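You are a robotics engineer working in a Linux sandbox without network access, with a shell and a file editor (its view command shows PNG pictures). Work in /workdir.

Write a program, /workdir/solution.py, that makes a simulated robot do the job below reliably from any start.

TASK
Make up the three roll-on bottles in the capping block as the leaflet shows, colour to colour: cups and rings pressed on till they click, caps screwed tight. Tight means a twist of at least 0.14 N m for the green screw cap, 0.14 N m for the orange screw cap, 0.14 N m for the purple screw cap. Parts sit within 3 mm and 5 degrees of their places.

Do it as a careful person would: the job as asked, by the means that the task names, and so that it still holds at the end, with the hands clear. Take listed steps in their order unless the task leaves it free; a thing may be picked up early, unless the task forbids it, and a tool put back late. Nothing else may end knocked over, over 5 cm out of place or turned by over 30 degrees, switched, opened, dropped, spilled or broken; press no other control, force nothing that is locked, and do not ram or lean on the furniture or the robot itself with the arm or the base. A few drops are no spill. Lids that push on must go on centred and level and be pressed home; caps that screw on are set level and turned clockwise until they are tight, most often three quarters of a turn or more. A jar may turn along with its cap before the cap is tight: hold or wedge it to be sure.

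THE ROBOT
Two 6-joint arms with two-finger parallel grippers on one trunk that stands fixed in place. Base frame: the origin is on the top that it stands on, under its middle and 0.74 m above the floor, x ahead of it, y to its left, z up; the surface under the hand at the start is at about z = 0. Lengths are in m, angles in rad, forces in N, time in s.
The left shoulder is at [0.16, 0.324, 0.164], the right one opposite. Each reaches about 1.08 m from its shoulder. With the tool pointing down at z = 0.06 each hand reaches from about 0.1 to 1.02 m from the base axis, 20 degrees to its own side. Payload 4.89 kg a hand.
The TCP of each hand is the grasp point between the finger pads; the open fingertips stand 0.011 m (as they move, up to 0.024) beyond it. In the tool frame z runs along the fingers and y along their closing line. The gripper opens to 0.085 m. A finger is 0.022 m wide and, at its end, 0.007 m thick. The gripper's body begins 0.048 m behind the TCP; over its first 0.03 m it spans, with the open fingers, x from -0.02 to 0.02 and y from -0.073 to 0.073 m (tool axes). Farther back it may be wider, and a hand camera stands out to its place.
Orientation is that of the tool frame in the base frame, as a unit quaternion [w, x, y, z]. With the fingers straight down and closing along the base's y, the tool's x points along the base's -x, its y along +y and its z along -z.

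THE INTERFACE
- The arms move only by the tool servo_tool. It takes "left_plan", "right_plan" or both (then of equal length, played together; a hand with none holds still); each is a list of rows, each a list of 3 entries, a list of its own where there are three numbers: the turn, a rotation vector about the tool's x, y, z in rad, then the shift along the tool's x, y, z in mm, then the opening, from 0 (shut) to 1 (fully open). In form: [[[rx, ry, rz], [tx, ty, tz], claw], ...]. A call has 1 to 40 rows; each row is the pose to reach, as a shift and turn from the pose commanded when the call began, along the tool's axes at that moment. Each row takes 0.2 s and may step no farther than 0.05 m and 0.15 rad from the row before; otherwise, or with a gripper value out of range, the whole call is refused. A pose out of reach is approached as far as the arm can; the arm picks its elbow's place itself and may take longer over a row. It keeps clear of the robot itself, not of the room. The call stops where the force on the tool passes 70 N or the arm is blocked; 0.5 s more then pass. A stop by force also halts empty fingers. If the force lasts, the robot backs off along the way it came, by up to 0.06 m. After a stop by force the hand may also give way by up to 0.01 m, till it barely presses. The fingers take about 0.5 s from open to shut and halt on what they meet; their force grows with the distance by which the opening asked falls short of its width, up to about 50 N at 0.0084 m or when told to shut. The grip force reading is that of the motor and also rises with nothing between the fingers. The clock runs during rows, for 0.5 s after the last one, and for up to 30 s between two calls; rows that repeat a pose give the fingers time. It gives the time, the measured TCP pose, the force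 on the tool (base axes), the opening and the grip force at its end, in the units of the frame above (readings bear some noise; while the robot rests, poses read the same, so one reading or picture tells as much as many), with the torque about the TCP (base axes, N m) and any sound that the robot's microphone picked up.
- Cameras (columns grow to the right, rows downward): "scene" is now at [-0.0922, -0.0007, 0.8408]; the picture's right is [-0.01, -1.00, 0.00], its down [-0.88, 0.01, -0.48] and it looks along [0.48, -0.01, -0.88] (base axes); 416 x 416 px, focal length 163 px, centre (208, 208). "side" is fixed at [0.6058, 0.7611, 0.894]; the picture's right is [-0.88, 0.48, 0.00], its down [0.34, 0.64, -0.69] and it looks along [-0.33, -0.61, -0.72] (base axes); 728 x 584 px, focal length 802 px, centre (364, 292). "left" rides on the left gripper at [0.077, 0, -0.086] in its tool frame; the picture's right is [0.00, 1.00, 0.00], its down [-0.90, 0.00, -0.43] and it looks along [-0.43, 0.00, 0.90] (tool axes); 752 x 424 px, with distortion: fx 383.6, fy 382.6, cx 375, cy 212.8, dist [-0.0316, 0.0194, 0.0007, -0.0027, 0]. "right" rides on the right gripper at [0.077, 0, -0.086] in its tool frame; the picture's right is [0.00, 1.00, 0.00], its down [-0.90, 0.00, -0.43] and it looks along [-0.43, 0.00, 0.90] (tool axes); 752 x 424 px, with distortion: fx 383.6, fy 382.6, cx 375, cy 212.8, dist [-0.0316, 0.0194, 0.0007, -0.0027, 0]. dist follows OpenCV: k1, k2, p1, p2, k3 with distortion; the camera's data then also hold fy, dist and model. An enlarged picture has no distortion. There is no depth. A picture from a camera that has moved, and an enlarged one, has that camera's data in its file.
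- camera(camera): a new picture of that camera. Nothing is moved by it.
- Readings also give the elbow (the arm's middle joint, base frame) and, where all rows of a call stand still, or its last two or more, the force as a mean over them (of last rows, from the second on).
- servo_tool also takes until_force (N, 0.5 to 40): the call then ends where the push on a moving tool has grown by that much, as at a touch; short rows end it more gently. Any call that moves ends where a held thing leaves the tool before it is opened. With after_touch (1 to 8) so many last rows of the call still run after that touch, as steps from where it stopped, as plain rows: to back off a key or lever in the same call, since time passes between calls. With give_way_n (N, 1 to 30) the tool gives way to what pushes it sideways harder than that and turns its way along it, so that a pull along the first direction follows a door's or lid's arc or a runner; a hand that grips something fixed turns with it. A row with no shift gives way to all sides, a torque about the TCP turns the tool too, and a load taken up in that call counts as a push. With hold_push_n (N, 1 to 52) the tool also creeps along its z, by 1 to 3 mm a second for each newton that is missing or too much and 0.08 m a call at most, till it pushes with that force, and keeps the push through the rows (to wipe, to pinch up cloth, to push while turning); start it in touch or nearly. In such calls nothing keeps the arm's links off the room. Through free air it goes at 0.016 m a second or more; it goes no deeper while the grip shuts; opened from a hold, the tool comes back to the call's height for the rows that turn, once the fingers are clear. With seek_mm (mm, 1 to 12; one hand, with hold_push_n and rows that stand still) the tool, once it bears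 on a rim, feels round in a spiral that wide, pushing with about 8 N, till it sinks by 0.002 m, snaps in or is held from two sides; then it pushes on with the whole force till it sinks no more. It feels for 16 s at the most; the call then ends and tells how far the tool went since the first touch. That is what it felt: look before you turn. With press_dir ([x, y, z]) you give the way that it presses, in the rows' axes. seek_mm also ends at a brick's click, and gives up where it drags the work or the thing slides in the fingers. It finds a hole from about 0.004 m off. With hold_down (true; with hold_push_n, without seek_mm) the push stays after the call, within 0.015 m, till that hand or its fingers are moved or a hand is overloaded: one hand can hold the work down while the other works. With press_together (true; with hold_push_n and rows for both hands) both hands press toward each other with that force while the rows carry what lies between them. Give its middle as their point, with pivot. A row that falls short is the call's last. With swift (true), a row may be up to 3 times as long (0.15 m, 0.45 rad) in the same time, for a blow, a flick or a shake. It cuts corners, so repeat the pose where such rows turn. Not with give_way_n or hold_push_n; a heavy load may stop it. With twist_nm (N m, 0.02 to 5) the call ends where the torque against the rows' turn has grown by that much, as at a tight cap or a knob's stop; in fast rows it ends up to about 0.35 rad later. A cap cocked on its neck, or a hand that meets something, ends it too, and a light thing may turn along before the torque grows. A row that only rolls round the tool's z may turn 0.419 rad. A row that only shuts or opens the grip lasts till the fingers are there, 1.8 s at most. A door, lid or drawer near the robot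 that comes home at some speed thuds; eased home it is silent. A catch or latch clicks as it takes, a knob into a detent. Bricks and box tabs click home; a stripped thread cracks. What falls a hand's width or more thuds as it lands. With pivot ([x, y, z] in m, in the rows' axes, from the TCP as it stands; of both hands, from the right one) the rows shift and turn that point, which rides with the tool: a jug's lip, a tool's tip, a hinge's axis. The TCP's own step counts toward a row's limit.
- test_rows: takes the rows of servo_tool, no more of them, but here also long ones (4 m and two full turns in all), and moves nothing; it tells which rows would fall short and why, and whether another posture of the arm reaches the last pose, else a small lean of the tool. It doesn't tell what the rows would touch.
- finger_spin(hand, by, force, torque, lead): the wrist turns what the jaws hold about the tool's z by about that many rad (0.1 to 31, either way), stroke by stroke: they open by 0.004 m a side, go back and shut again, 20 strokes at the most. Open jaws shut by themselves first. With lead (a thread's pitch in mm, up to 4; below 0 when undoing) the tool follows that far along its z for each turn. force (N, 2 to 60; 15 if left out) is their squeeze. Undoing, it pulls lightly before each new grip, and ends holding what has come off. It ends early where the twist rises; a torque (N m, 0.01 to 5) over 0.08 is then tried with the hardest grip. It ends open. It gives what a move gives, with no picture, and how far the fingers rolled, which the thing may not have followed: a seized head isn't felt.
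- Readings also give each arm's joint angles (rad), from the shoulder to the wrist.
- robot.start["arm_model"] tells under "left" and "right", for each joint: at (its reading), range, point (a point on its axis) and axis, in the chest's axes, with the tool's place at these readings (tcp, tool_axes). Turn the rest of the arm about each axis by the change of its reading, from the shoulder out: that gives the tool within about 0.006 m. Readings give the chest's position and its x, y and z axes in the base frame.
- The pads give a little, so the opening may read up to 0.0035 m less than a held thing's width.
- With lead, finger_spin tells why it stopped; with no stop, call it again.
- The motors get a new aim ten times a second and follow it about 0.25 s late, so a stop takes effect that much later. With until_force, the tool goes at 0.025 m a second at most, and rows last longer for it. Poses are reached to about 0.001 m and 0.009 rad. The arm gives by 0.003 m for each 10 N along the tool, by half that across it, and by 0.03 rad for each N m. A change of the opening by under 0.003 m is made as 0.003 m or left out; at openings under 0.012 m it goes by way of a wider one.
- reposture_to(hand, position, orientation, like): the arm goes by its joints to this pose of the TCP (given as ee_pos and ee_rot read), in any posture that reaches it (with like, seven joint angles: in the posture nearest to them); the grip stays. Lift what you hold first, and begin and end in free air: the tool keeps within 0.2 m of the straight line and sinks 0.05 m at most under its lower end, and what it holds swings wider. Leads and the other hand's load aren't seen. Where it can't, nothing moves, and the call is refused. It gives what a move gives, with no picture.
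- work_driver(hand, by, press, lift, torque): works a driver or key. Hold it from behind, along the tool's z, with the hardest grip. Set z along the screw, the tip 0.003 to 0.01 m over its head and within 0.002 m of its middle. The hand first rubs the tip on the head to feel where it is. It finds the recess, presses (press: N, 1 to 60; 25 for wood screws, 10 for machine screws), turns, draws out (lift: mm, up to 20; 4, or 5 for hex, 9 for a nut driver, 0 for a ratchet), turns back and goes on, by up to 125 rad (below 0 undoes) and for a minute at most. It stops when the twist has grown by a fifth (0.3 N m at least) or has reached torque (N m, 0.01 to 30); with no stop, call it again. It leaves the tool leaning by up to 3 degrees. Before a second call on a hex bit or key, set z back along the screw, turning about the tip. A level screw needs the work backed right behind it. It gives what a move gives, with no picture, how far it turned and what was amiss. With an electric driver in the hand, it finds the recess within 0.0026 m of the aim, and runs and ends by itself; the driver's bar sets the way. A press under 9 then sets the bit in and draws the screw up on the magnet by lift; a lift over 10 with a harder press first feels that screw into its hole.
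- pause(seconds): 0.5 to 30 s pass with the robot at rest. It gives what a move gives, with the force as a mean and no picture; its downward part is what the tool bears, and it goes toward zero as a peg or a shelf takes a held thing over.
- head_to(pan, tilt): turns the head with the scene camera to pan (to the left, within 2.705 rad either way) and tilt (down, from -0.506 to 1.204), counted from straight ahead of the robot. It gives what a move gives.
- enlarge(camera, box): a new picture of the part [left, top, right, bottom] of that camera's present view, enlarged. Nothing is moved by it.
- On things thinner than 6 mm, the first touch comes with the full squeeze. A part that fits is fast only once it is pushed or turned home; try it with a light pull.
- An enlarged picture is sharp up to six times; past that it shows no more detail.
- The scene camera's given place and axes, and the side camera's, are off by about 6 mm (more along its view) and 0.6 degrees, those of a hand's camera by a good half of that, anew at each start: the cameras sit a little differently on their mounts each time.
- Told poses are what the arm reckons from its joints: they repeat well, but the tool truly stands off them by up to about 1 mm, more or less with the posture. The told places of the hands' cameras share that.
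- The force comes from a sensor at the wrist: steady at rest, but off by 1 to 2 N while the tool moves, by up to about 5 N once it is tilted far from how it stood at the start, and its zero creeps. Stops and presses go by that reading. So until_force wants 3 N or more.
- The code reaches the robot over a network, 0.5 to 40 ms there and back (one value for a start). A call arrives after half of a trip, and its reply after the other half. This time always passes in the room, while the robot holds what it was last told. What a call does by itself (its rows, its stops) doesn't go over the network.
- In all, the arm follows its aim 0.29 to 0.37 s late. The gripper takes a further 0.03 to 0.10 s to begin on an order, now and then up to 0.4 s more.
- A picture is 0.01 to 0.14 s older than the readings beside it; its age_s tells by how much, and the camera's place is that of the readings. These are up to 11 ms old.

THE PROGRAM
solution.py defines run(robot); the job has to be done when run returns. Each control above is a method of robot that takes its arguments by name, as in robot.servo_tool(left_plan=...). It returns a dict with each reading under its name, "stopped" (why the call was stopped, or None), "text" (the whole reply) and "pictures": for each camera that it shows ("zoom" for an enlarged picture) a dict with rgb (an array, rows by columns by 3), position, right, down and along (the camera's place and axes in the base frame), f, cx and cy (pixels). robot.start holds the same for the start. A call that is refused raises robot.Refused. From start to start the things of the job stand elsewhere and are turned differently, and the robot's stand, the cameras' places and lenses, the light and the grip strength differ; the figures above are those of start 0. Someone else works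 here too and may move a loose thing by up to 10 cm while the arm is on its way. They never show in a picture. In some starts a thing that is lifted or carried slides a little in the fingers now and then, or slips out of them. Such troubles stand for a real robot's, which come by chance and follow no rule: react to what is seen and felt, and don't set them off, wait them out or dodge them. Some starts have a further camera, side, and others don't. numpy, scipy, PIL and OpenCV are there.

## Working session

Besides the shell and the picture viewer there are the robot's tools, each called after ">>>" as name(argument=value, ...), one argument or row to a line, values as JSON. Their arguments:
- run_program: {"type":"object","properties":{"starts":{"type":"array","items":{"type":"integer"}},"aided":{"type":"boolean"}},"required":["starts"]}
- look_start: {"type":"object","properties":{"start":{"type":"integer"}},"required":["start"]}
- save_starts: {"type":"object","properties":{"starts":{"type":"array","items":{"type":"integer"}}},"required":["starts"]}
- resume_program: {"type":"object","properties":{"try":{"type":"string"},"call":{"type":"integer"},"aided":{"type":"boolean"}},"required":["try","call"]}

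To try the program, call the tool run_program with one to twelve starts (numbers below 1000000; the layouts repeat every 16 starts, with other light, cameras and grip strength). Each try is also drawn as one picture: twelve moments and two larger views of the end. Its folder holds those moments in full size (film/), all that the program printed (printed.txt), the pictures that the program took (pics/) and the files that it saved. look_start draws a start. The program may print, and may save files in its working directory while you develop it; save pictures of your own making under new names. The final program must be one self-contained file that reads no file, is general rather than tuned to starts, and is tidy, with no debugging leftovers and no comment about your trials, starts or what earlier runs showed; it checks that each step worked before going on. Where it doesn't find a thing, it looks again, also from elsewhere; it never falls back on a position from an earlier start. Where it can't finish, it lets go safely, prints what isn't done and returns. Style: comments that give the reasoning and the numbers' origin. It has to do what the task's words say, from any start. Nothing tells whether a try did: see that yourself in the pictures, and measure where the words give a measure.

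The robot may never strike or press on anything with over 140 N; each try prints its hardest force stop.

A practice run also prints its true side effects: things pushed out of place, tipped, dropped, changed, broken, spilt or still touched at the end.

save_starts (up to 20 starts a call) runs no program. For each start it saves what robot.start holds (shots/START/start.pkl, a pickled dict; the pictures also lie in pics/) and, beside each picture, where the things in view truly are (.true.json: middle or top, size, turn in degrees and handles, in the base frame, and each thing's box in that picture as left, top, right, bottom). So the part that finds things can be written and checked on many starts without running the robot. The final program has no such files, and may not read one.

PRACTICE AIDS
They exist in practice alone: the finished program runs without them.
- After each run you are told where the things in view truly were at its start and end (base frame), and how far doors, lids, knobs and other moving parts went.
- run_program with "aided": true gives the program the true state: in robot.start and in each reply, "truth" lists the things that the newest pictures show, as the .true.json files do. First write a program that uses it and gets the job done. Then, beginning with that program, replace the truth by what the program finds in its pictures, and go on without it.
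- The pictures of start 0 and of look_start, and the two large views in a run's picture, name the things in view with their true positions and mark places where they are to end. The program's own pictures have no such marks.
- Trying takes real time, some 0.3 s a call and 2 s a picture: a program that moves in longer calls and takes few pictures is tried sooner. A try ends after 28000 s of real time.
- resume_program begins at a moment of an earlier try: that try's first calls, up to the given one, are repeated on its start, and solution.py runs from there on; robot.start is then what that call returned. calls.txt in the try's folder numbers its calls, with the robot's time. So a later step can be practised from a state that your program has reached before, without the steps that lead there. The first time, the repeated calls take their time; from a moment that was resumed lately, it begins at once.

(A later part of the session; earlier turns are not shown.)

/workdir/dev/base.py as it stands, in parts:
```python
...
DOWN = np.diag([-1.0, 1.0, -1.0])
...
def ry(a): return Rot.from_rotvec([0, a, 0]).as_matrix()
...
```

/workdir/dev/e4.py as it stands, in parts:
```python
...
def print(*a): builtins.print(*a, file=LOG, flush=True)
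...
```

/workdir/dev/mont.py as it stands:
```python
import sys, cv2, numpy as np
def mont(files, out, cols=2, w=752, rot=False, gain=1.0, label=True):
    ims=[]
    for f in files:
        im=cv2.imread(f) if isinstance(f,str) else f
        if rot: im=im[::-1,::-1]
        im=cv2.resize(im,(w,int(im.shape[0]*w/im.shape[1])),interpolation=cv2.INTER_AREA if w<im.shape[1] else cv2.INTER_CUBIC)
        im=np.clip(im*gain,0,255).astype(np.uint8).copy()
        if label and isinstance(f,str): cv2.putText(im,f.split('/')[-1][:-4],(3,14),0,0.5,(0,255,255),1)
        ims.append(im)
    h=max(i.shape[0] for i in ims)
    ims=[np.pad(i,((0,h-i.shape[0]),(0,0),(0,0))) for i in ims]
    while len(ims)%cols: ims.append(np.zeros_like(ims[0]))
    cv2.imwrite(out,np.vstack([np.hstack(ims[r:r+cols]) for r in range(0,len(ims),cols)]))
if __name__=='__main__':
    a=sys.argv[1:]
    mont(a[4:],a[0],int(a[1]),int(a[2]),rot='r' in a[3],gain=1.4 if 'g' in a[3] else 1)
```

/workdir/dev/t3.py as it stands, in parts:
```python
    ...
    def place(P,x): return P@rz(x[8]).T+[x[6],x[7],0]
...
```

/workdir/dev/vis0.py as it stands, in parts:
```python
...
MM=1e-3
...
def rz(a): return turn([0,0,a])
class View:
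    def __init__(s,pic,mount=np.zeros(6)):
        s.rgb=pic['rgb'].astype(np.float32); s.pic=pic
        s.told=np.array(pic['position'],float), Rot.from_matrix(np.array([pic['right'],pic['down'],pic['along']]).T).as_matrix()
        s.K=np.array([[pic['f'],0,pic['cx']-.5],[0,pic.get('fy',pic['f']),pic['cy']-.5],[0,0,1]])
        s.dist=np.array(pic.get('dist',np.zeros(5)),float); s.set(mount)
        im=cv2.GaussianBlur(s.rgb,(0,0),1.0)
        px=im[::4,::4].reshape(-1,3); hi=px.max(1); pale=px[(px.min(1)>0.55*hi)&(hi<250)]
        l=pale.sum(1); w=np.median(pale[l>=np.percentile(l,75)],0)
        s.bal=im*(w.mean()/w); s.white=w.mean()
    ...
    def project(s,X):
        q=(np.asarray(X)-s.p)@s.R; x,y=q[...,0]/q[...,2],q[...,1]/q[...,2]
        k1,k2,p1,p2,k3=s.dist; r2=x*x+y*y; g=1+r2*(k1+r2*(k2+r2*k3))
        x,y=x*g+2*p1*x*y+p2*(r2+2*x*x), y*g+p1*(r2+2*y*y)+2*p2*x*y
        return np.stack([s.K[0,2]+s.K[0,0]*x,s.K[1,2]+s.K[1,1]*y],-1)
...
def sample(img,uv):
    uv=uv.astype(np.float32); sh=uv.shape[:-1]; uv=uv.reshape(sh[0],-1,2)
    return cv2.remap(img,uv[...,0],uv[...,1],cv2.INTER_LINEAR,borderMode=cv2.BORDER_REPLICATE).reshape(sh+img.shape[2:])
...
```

View /workdir/view/a.png

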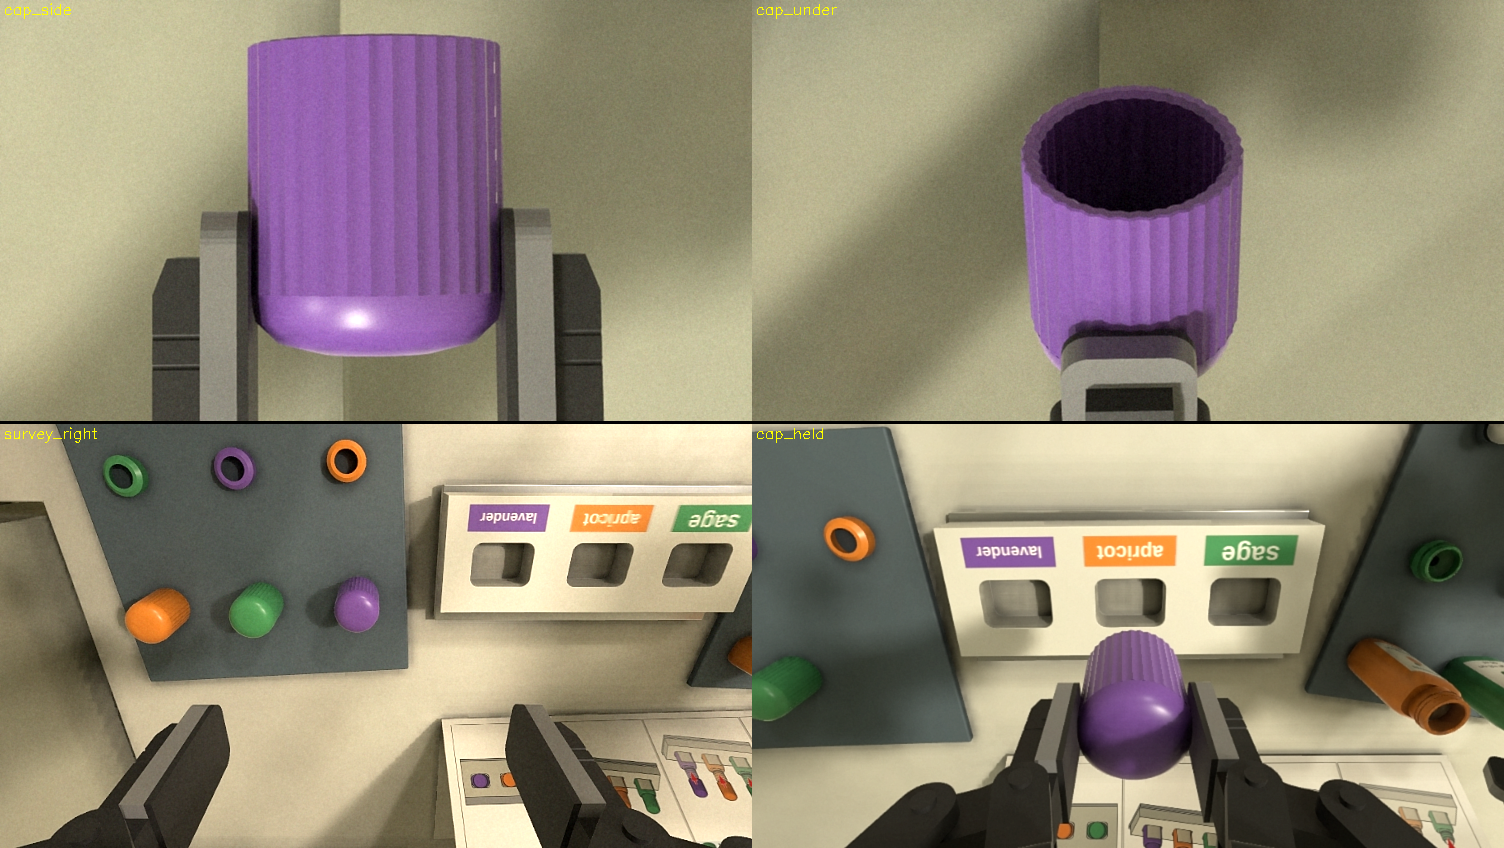

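```bash
cd /workdir
cat > dev/t5.py <<'EOF'
import pickle,sys; sys.path.insert(0,'dev')
from vis0 import *
# rectify side views onto the vertical plane through the part's axis, with a mm grid
out=[]
for f,h,half,z0,z1 in (('004_start0/cup_side','left',20,-36,-6),('005_start6/ring_side','right',20,-30,-8),('006_start0/cap_side','right',22,-52,4),('004_start0/bottle_side','left',26,-72,18)):
    p=pickle.load(open(f'runs/{f}.pkl','rb')); v=View(p); c=p['pose'][h][0]
    sc=18 if half<22 else (14 if half<26 else 10)
    x,z=np.meshgrid(np.arange(-half-4,half+4,1/sc),np.arange(z1+3,z0-3,-1/sc))
    im=np.clip(sample(v.rgb,v.project(np.stack([c[0]+x*MM,c[1]+0*x,c[2]+z*MM],-1)))[...,::-1]*1.5,0,255).astype(np.uint8).copy()
    for k in range(-80,30,5):
        i=int(round((z1+3-k)*sc)); j=int(round((k+half+4)*sc))
        if 0<=i<im.shape[0]: im[i,::5]=(0,255,255); cv2.putText(im,str(k),(0,i),0,.4,(0,0,255))
        if 0<=j<im.shape[1]: im[::5,j]=(0,255,255); cv2.putText(im,str(k),(j,12),0,.4,(0,0,255))
    out.append(im); print(f,v.p-c)
W=900
pad=lambda a,h,w: np.pad(a,((0,h-a.shape[0]),(0,w-a.shape[1]),(0,0)))
cv2.imwrite('view/a.png',np.hstack([np.vstack([pad(out[0],650,870),pad(out[1],510,870)]),pad(out[2],1160,730),pad(out[3],1160,600)]))
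EOF
python3 dev/t5.py
```

```text
004_start0/cup_side [-0.0013 -0.2699 -0.0375]
005_start6/ring_side [ 0.0005  0.2745 -0.0232]
006_start0/cap_side [ 0.0008  0.2735 -0.0232]
004_start0/bottle_side [-0.0014 -0.2696 -0.0371]
```

View /workdir/view/a.png

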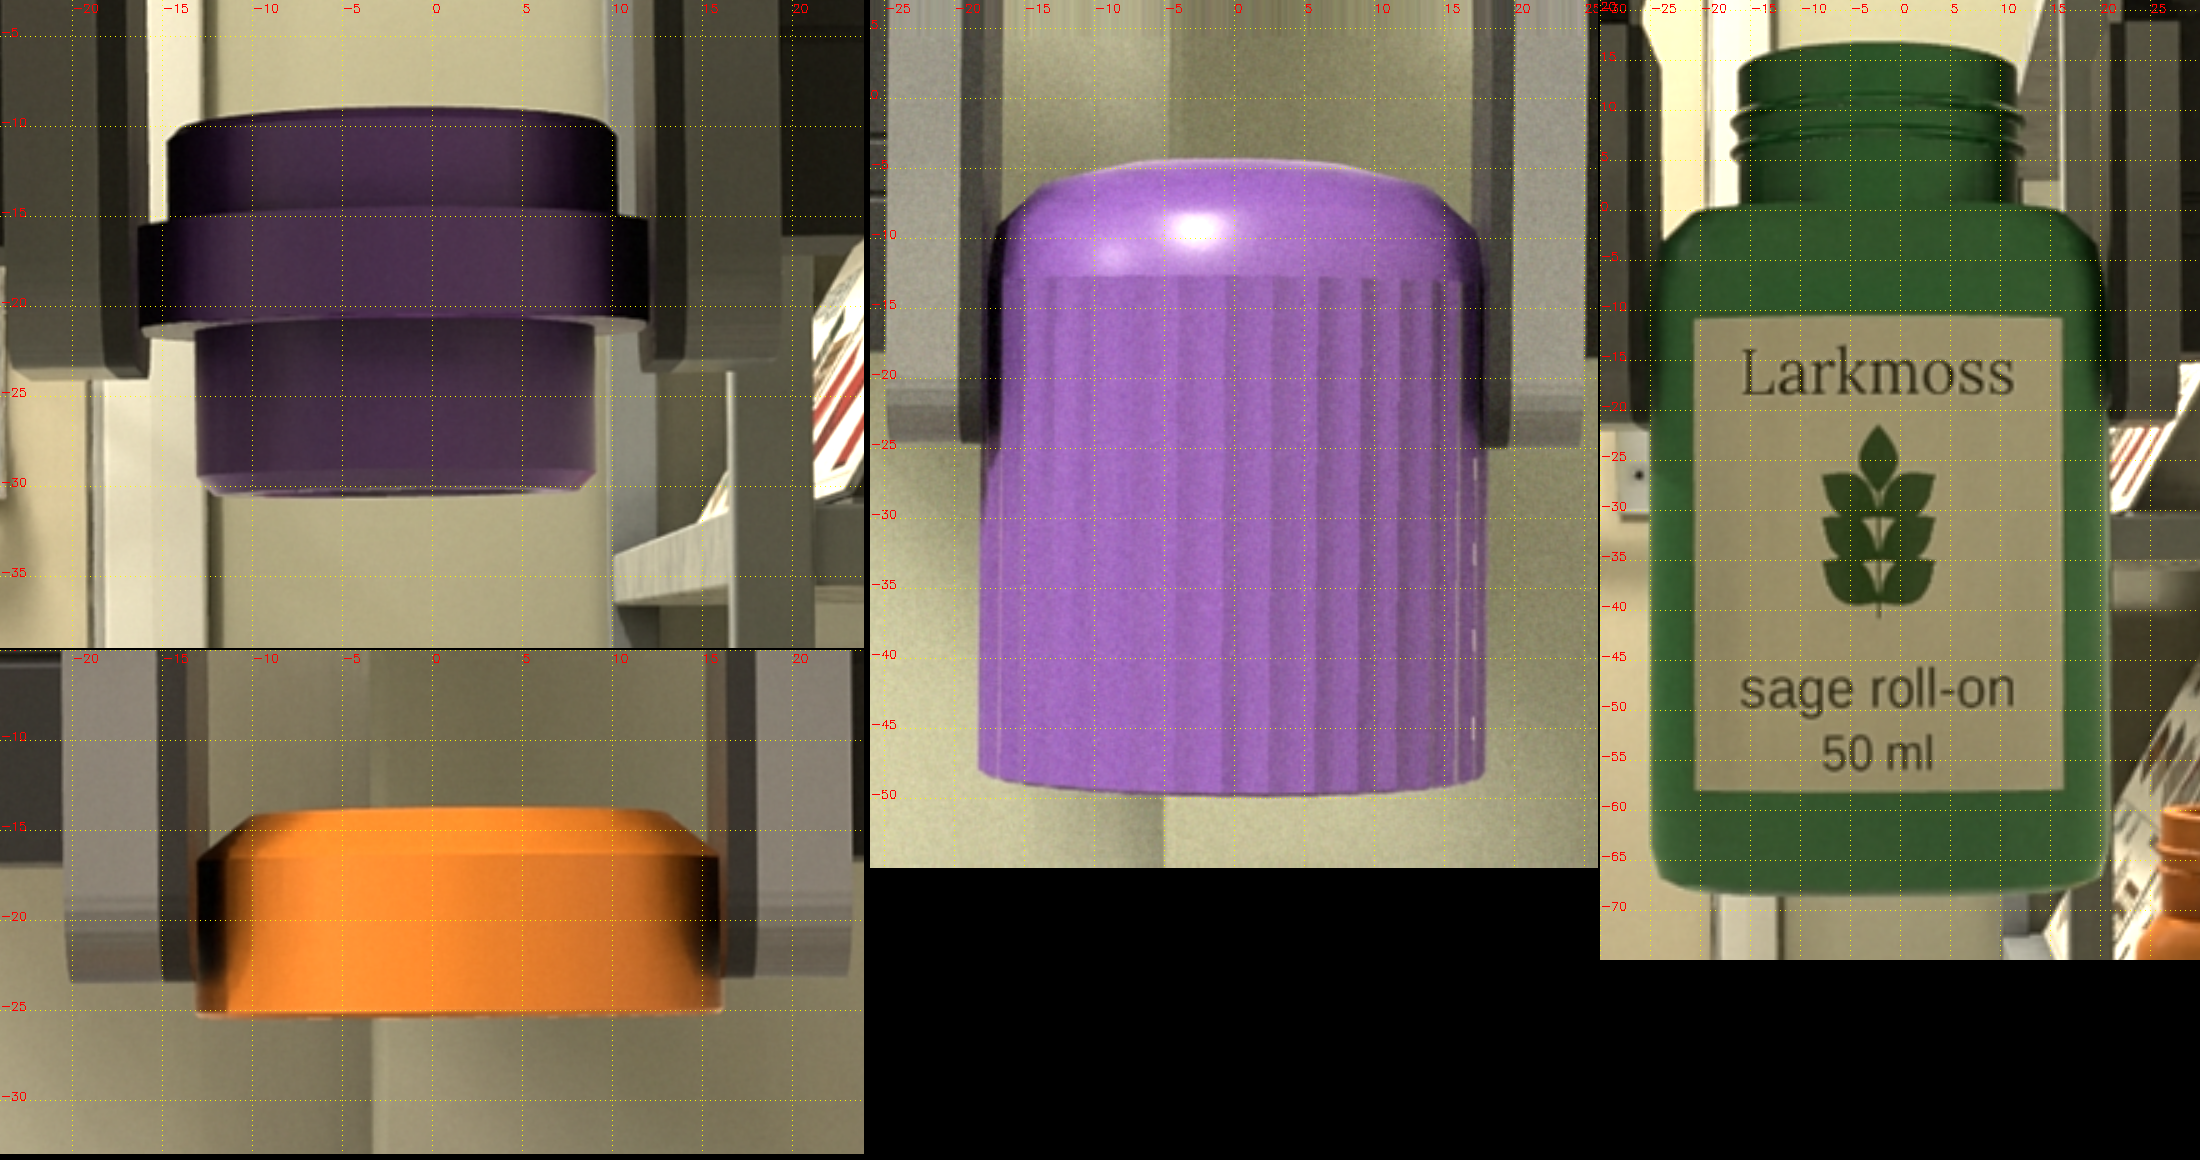

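```bash
cd /workdir
cat > dev/p1_vision.py <<'EOF'
"""Makes up three roll-on bottles in the capping block: bottles, cups, balls, rings, caps.

Everything is found with the two hand cameras, by fitting the parts' known shapes to the
edges in their pictures.  Lengths are in metres unless a name or comment says millimetres.
"""
from collections import namedtuple

import cv2
import numpy as np
from scipy.ndimage import gaussian_filter1d
from scipy.optimize import least_squares
from scipy.spatial.transform import Rotation

MM = 1e-3
DEG = np.pi / 180
UP = np.array([0.0, 0.0, 1.0])
DOWN = np.diag([-1.0, 1.0, -1.0])   # tool axes with the fingers down, closing along the base's y
COLOURS = ("green", "orange", "purple")


# ---------------------------------------------------------------- geometry

def turn(vector):
    return Rotation.from_rotvec(vector).as_matrix()


def rotvec(matrix):
    return Rotation.from_matrix(matrix).as_rotvec()


def yaw(angle):
    return turn([0.0, 0.0, angle])


def unit(vectors):
    return vectors / (np.linalg.norm(vectors, axis=-1, keepdims=True) + 1e-12)


def flat(vector):
    """The length of a vector seen from above."""
    return float(np.hypot(vector[0], vector[1]))


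class Pose(namedtuple("Pose", "p R")):
    """A frame: its origin and its axes (columns) in the frame that it is given in."""

    def out(self, points):
        return points @ self.R.T + self.p

    def into(self, points):
        return (points - self.p) @ self.R

    def __matmul__(self, other):
        return Pose(self.out(other.p), self.R @ other.R)

    def inverse(self):
        return Pose(-self.p @ self.R, self.R.T)

    def shifted(self, by):
        return Pose(self.p + by, self.R)

    def tilt(self):
        return float(np.arccos(np.clip(self.R[2, 2], -1, 1)))

    def heading(self):
        return float(np.arctan2(self.R[1, 0], self.R[0, 0]))


def standing(x, y, z, heading=0.0):
    return Pose(np.array([x, y, z], float), yaw(heading))


def rectangle(half_x, half_y, corner=0.0):
    """Points and tangents round a rectangle with rounded corners, in the plane z = 0."""
    points, tangents = [], []
    for u in np.linspace(-0.85, 0.85, 12):
        for s in (-1, 1):
            points += [[s * half_x, u * (half_y - corner), 0], [u * (half_x - corner), s * half_y, 0]]
            tangents += [[0, s, 0], [-s, 0, 0]]
    for a in (np.arange(16) + 0.5) * np.pi / 8 if corner else ():
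        c, s = np.cos(a), np.sin(a)
        points.append([np.sign(c) * (half_x - corner) + corner * c,
                       np.sign(s) * (half_y - corner) + corner * s, 0])
        tangents.append([-s, c, 0])
    return np.array(points), np.array(tangents, float)


# ---------------------------------------------------------------- the parts' shapes

class Shape:
    """A section swept round the z axis; the origin is the middle of the part's foot.

    The section is a list of (radius, height[, share]) in mm, counter-clockwise.  A share of the
    rectangle `core` (half sizes in mm) is put in its middle, which gives the bottle's flat sides.
    """
    GRID = 10   # cells per mm of the picture of the section that answers `contains`

    def __init__(self, section, core=(0.0, 0.0), print_on=None):
        rows = np.array([tuple(row) + (0.0,) * (3 - len(row)) for row in section], float)
        self.core, self.print_on = np.array(core) * MM, print_on
        self.height = rows[:, 1].max() * MM
        self.radius = (rows[:, 0].max() + np.hypot(*core)) * MM
        self._mesh(rows * [MM, MM, 1])
        outer = rows[:rows[:, 1].argmax() + 1]
        self.shares = outer[:, 1] * MM, outer[:, 2]
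        cells = np.zeros((int(rows[:, 1].max() + 3) * self.GRID, int(rows[:, 0].max() + 3) * self.GRID), np.uint8)
        cv2.fillPoly(cells, [np.round((rows[:, :2] + [0, 1]) * self.GRID).astype(np.int32)], 1)
        # Shrunk by 0.2 mm, so that a line of sight that grazes a face doesn't count as hidden.
        self.cells = cv2.erode(cells, np.ones((5, 5), np.uint8)) > 0

    def _mesh(self, rows):
        round_ = []
        for quarter, signs in enumerate(((1, 1), (-1, 1), (-1, -1), (1, -1))):
            corner = self.core * signs
            angles = (quarter + np.arange(16) / 16) * np.pi / 2
            round_ += [(np.cos(a), np.sin(a), *corner) for a in angles]
            if self.core.any():
                a, following = (quarter + 1) * np.pi / 2, self.core * (-signs[1], signs[0])
                round_ += [(np.cos(a), np.sin(a), *(corner + u * (following - corner))) for u in np.arange(8) / 8]
        round_ = np.array(round_)
        xy = rows[:, None, :1] * round_[:, :2] + rows[:, None, 2:] * round_[:, 2:]
        v = np.dstack([xy, np.broadcast_to(rows[:, 1:2], xy.shape[:2])])
        beside, above = np.roll(v, -1, 1), np.roll(v, -1, 0)
        across = np.roll(beside, -1, 0)
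        self.faces = np.stack([v, beside, across, above], 2)
        self.normals = unit(np.cross(across - v, above - beside))
        self.corners = v.reshape(-1, 3)
        # Two faces that meet at more than 28 degrees are lit differently enough to show an edge.
        self.creases = (self.normals * np.roll(self.normals, 1, 0)).sum(2) < np.cos(28 * DEG)

    def contains(self, points):
        core = np.interp(points[..., 2], *self.shares)[..., None] * self.core
        radius = np.linalg.norm(np.maximum(np.abs(points[..., :2]) - core, 0), axis=-1)
        i = np.clip(np.round((points[..., 2] / MM + 1) * self.GRID), 0, self.cells.shape[0] - 1)
        j = np.clip(np.round(radius / MM * self.GRID), 0, self.cells.shape[1] - 1)
        return self.cells[i.astype(int), j.astype(int)]

    def facing(self, eye):
        return (self.normals * (eye - self.faces.mean(2))).sum(2) > 0

    def lines(self, eye):
        """Points and tangents of the outlines and creases that face an eye in the part's frame."""
        front = self.facing(eye)
        v, beside, above = self.faces[:, :, 0], self.faces[:, :, 1], self.faces[:, :, 3]
        below = np.roll(front, 1, 0)
        ring = ((front != below) | (self.creases & front)) & (np.linalg.norm(beside - v, axis=2) > 0.1 * MM)
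        points, tangents = [(v + beside)[ring] / 2], [(beside - v)[ring]]
        side = front != np.roll(front, 1, 1)
        for a, b in zip(v[side], above[side]):
            count = int(round(np.linalg.norm(b - a) / (1.5 * MM)))
            points.append(a + np.outer((np.arange(count) + 0.5) / max(count, 1), b - a))
            tangents.append(np.tile(b - a, (count, 1)))
        if self.print_on is not None:
            points.append(self.print_on[0])
            tangents.append(self.print_on[1])
        return np.vstack(points), unit(np.vstack(tangents))


def bottle_label():
    """The white label, 35 by 44 mm, on the bottle's -x side."""
    points, tangents = rectangle(22.2 * MM, 17.4 * MM)
    return points[:, ::-1] + np.array([-16.6, 0, 31.4]) * MM, tangents[:, ::-1]


# Sections measured on enlarged side views and close-ups of the parts.
SHAPES = {
    "bottle": Shape([(0, 0, 1), (6, 0, 1), (7.2, 1.5, 1), (8, 4, 1), (8, 56, 1), (7, 62.5, 1), (5, 65.5, 1),
                     (14, 66, 0), (14, 80), (11.5, 80), (11.5, 68), (0, 68)],
                    core=(8.5, 15), print_on=bottle_label()),
    "cup": Shape([(4, 0), (10.3, 0), (11.15, 1), (11.15, 9), (14.3, 9), (14.3, 15), (12.6, 15), (12.6, 19.3),
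                  (11.9, 20), (10.6, 20), (10.6, 15), (4, 9)]),
    "ball": Shape([(10 * np.sin(a), 10 - 10 * np.cos(a)) for a in np.linspace(0, np.pi, 21)]),
    "ring": Shape([(12.9, 0), (14.5, 0), (14.5, 8.6), (11.4, 11.1), (8.7, 11.1), (12.9, 5.5)]),
    "cap": Shape([(15.2, 0), (18, 0), (18, 35.2), (17.2, 38.7), (15.8, 40.4), (14, 41.7), (7, 43.6), (0, 44),
                  (0, 42), (15.2, 36)]),
}


def tip_depth(opening):
    """How far the fingertips stand beyond the TCP: they swing on links 57 mm long."""
    return -0.0325 + np.sqrt(0.05715 ** 2 - (0.5 * opening - 0.0056) ** 2)


class Fingers:
    """The pads and their links, in the tool's frame, as something that hides what lies behind it."""
    radius, height = 0.09, 0.0

    def __init__(self, opening):
        self.half, self.tip = opening / 2, tip_depth(opening)

    def contains(self, points):
        x, y, back = np.abs(points[..., 0]), np.abs(points[..., 1]) - self.half, self.tip - points[..., 2]
        pad = (x < 0.012) & (y > -0.0006) & (y < 0.0085) & (back > -0.001)
        link = (x < 0.012) & (y > 0) & (y < 0.015) & (back > 0.005)
        knuckle = (x < 0.021) & (y > -0.001) & (y < 0.045) & (back > 0.033)
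        return pad | link | knuckle


def hidden(points, eye, solids):
    """Which points an eye can't see for the solids, a list of (shape, pose)."""
    result = np.zeros(len(points), bool)
    ways = unit(eye - points)
    for shape, pose in solids:
        middle, reach = pose.out(UP * shape.height / 2), np.hypot(shape.radius, shape.height / 2)
        along = ((middle - points) * ways).sum(1)
        near = np.linalg.norm(points + along[:, None] * ways - middle, axis=1) < reach
        steps = np.clip(along[near, None] + np.linspace(-reach, reach, 90), 0.3 * MM, None)
        result[near] |= shape.contains(pose.into(points[near, None] + steps[..., None] * ways[near, None])).any(1)
    return result


# ---------------------------------------------------------------- pictures

def sample(image, pixels):
    grid = pixels.astype(np.float32).reshape(len(pixels), -1, 2)
    values = cv2.remap(image, grid[..., 0], grid[..., 1], cv2.INTER_LINEAR, borderMode=cv2.BORDER_REPLICATE)
    return values.reshape(pixels.shape[:-1] + image.shape[2:])


def white_of(rgb):
    """The colour of the light: that of the brightest pale things in view (bench, block, labels)."""
    pixels = cv2.blur(rgb.astype(np.float32), (3, 3))[::4, ::4].reshape(-1, 3)
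    pale = pixels[(pixels.min(1) > 0.55 * pixels.max(1)) & (pixels.max(1) < 250)]
    white = np.median(pale[pale.sum(1) >= np.percentile(pale.sum(1), 80)], 0)
    return white / white.mean()


class View:
    """A picture with its camera.  `mount` is how far the camera truly sits from its told place."""

    def __init__(self, picture, mount, white=None):
        self.rgb = picture["rgb"].astype(np.float32)
        self.size = np.array(self.rgb.shape[1::-1])
        axes = np.array([picture["right"], picture["down"], picture["along"]]).T
        self.told = Pose(np.array(picture["position"], float), turn(rotvec(axes)))
        self.f = np.array([picture["f"], picture.get("fy", picture["f"])])
        self.centre = np.array([picture["cx"], picture["cy"]]) - 0.5    # told from the first pixel's corner
        self.dist = np.array(picture.get("dist", np.zeros(5)), float)
        self.remount(mount)
        self.white = white_of(self.rgb) if white is None else white
        self.balanced = cv2.GaussianBlur(self.rgb, (0, 0), 1.0) / self.white.astype(np.float32)
        self.tints = {}

    def remount(self, mount):
        self.camera = self.told @ Pose(mount[:3], turn(mount[3:6]))
        self.eye = self.camera.p

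    def project(self, points):
        q = self.camera.into(points)
        x, y = q[..., 0] / q[..., 2], q[..., 1] / q[..., 2]
        k1, k2, p1, p2, k3 = self.dist
        r2 = x * x + y * y
        grow = 1 + r2 * (k1 + r2 * (k2 + r2 * k3))
        bent = [x * grow + 2 * p1 * x * y + p2 * (r2 + 2 * x * x), y * grow + p1 * (r2 + 2 * y * y) + 2 * p2 * x * y]
        return np.stack(bent, -1) * self.f + self.centre

    def rays(self, pixels):
        plain = cv2.undistortPoints(((pixels - self.centre) / self.f).reshape(-1, 1, 2), np.eye(3), self.dist)[:, 0]
        return unit(np.c_[plain, np.ones(len(plain))] @ self.camera.R.T)

    def on_level(self, pixels, z):
        rays = self.rays(pixels)
        return self.eye + rays * (z - self.eye[2]) / rays[:, 2:]

    def within(self, pixels, margin=4):
        return ((pixels > margin) & (pixels < self.size - 1 - margin)).all(-1)

    def scale(self, point):
        """Pixels per metre at a point."""
        return self.f[0] / self.camera.into(point)[2]

    def tint(self, colour):
        """About 1 on plastic of that colour, lit or shaded, and 0 on everything grey or otherwise coloured."""
        if colour not in self.tints:
            r, g, b = np.moveaxis(self.balanced, -1, 0)
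            top = self.balanced.max(-1) + 6     # the 6 keeps the grain of black things from counting as colour
            raw = {"green": lambda: (g - np.maximum(r, b)) / 0.4,
                   "purple": lambda: np.minimum(b - g, 3 * (r - g)) / 0.5,
                   "orange": lambda: np.minimum(r - b, 2 * (r - g)) / 0.8}[colour]() / top
            self.tints[colour] = np.clip((raw - 0.2) / 0.5, 0, 1).astype(np.float32)
        return self.tints[colour]

    def normals(self, points, tangents):
        pixels = self.project(points)
        along = unit(self.project(points + 0.1 * MM * tangents) - pixels)
        return pixels, along, np.c_[along[:, 1], -along[:, 0]]

    def edges(self, points, tangents, reach):
        """For each point of a line: the best edge within `reach` pixels, the line's normal and a weight."""
        pixels, along, normal = self.normals(points, tangents)
        steps = np.arange(-int(2 * reach) - 7, int(2 * reach) + 8) / 2
        strip = pixels[:, None] + steps[:, None] * normal[:, None]
        profile = np.mean([sample(self.rgb, strip + k * along[:, None]) for k in np.arange(-2, 3)], 0)
        slope = 2 * np.linalg.norm(gaussian_filter1d(profile, 1.8, axis=1, order=1), axis=2)[:, 5:-5]
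        steps = steps[6:-6]
        middle = slope[:, 1:-1]
        score = middle * (middle >= slope[:, :-2]) * (middle > slope[:, 2:]) * np.exp(-0.5 * (steps / reach) ** 2)
        rows, best = np.arange(len(score)), score.argmax(1)
        a, b, c = (slope[rows, best + k] for k in range(3))
        found = (score.max(1) > 0) & self.within(pixels)
        offset = np.where(found, steps[best] + 0.25 * (a - c) / np.minimum(a - 2 * b + c, -1e-6), 0)
        # Grain makes slopes of up to 2 levels a pixel; from 6 on an edge is certain.
        return pixels + offset[:, None] * normal, normal, found * np.clip((b - 2) / 4, 0, 1)

    def paint(self, shape, pose):
        """The pixels that a shape covers."""
        mask = np.zeros(self.rgb.shape[:2], np.uint8)
        faces = shape.faces[shape.facing(pose.into(self.eye))]
        for face in np.round(self.project(pose.out(faces)) * 16).astype(np.int32):
            cv2.fillConvexPoly(mask, face, 1, shift=4)
        return mask > 0


def visible_lines(view, shape, pose, others=()):
    points, tangents = shape.lines(pose.into(view.eye))
    placed = pose.out(points)
    seen = ~hidden(placed, view.eye, [(shape, pose), *others]) & view.within(view.project(placed))
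    return points[seen], tangents[seen]


def moved(pose, pivot, axes, change):
    """A pose shifted along, and turned about, the given axes through a point of the part."""
    R = turn(axes @ change[3:]) @ pose.R
    return Pose(pose.out(pivot) + axes @ change[:3] - R @ pivot, R)


Fit = namedtuple("Fit", "pose agree")


def fit(view, shape, pose, slack, others=(), axes=np.eye(3), start=np.zeros(6), reach=1.5 * MM):
    """Lays a shape's lines on the picture's edges.

    `slack` is how far (three shifts, three turns along `axes`) the part is expected to be from
    `pose`.  Gives the pose and the share of the lines that have an edge within a pixel.
    """
    pivot, slack = UP * shape.height / 2, np.maximum(slack, 1e-7)
    x, agree = start / slack, 0.0
    first = max(reach * view.scale(pose.out(pivot)), 2.5)
    for pixels in (*np.geomspace(first, 2.0, 4), 1.5):
        now = moved(pose, pivot, axes, x * slack)
        points, tangents = visible_lines(view, shape, now, others)
        if len(points) < 12:
            return Fit(now, 0.0)
        edge, normal, weight = view.edges(now.out(points), tangents @ now.R.T, pixels)

        def misses(x):
            return ((view.project(moved(pose, pivot, axes, x * slack).out(points)) - edge) * normal).sum(1)

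        miss = misses(x)
        jacobian = np.stack([(misses(x + 0.01 * e) - miss) / 0.01 for e in np.eye(6)], 1)
        step = np.zeros(6)
        for width in np.geomspace(pixels, pixels / 3, 5):
            # Neighbouring points err together, so all of them count as some 25 of 0.3 pixels each.
            w = weight / (1 + ((miss + jacobian @ step) / width) ** 2) ** 2 * 25 / len(points) / 0.3 ** 2
            step = -np.linalg.solve(jacobian.T @ (w[:, None] * jacobian) + np.eye(6), jacobian.T @ (w * miss) + x)
        x = x + step
        agree = float(np.mean(weight * (np.abs(miss + jacobian @ step) < 1.0)))
    return Fit(moved(pose, pivot, axes, x * slack), agree)
EOF
cat > dev/dv.py <<'EOF'
import os; os.environ['OPENBLAS_NUM_THREADS']='1'
import pickle,sys,time; sys.path.insert(0,'/workdir/dev')
from p1_vision import *
from mont import mont
np.set_printoptions(suppress=True,precision=2,linewidth=200)
def mnt(*a): return np.r_[np.array(a[:3])*MM,np.array(a[3:])*DEG]
M={(0,'left'):mnt(-0.79,0.28,-1.51,-0.1,0.19,0.28),(0,'right'):mnt(-2.2,-0.59,3.19,0,0.1,0.2),(3,'left'):mnt(-0.36,-1.05,0.52,-0.09,-0.13,-0.27),(3,'right'):mnt(0.54,-2.94,-2.36,-0.1,0.31,-0.31),(6,'left'):mnt(0.78,0.32,1.78,0.16,-0.39,-0.29),(6,'right'):mnt(-1.58,-0.34,7.37,-0.18,0.36,0.54)}
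def load(f,m,white=None):
    p=pickle.load(open(f'/workdir/runs/{f}.pkl','rb')); v=View(p,m,white); v.pic=p; return v
def overlay(v,items,size=480,gain=1.6,box=None):
    U=[v.project(pose.out(visible_lines(v,sh,pose,oth)[0])) for sh,pose,oth in items]
    A=np.vstack(U); c=(A.min(0)+A.max(0))/2; h=(A.max(0)-A.min(0)).max()*0.62; s=size/2/h
    im=cv2.warpAffine(np.clip((v.rgb/255)**0.75*255*gain/1.3,0,255).astype(np.uint8),np.array([[s,0,size/2-s*c[0]],[0,s,size/2-s*c[1]]]),(size,size),flags=cv2.INTER_CUBIC)[...,::-1].copy()
    for u in (A-c)*s+size/2: cv2.circle(im,tuple(np.round(u*8).astype(int)),8,(0,255,255),-1,shift=3)
    return im
EOF
cat > dev/t6.py <<'EOF'
from dv import *
W=np.array([1.08,1.03,.89])
print([round(tip_depth(o*MM)/MM,1) for o in (85,60,46,36,29,20,10,0)])
ims=[]
for f,m,k,p,op in (('003_start0/ringz',(0,'right'),'ring',(.306,-.33,.008,0),0),('003_start0/cupz',(0,'left'),'cup',(.336,.25,.008,0),0),('003_start0/bottlez',(0,'left'),'bottle',(.419,.235,.008,-2*DEG),0),('003_start0/ballz',(0,'left'),'ball',(.252,.264,.012,0),0),
   ('006_start0/cap_overz',(0,'right'),'cap',(.413,-.242,.008,0),0),('004_start0/cup_heldz',(0,'left'),'cup',(.3356,.2501,.1687,0),.0285),('004_start0/bottle_heldz',(0,'left'),'bottle',(.418,.235,.133,-2*DEG),.046),('004_start0/bottle_at',(0,'left'),'bottle',(.419,.235,.008,-2*DEG),.0636)):
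    v=load(f,M[m],W); oth=[(Fingers(op),Pose(*v.pic['pose'][m[1]]))] if op else []
    t=time.time(); r=fit(v,SHAPES[k],standing(*p),np.r_[3*MM,3*MM,3*MM,0,0,3*DEG*(k=='bottle')],oth)
    print(f,r.pose.p/MM,round(r.pose.heading()/DEG,1),round(r.agree,2),round(time.time()-t,2))
    ims.append(overlay(v,[(SHAPES[k],r.pose,oth)]))
mont(ims,'/workdir/view/a.png',4,480)
EOF
python3 dev/t6.py
```

```text
[np.float64(11.1), np.float64(19.2), np.float64(21.9), np.float64(23.3), np.float64(24.0), np.float64(24.5), np.float64(24.6), np.float64(24.4)]
003_start0/ringz [ 305.44 -330.11    9.52] -0.0 0.9 0.08
003_start0/cupz [336.04 249.25   7.58] -0.0 0.44 0.12
003_start0/bottlez [418.97 234.85   9.25] -3.9 0.32 0.18
003_start0/ballz [251.72 263.76  12.84] 0.0 1.0 0.04
006_start0/cap_overz [ 412.58 -241.65    9.98] -0.0 0.89 0.05
004_start0/cup_heldz [336.36 249.54 167.97] -0.0 0.41 0.15
004_start0/bottle_heldz [419.97 234.67 131.6 ] -4.0 0.29 0.21
004_start0/bottle_at [421.12 233.94   6.24] -3.6 0.36 0.21
```

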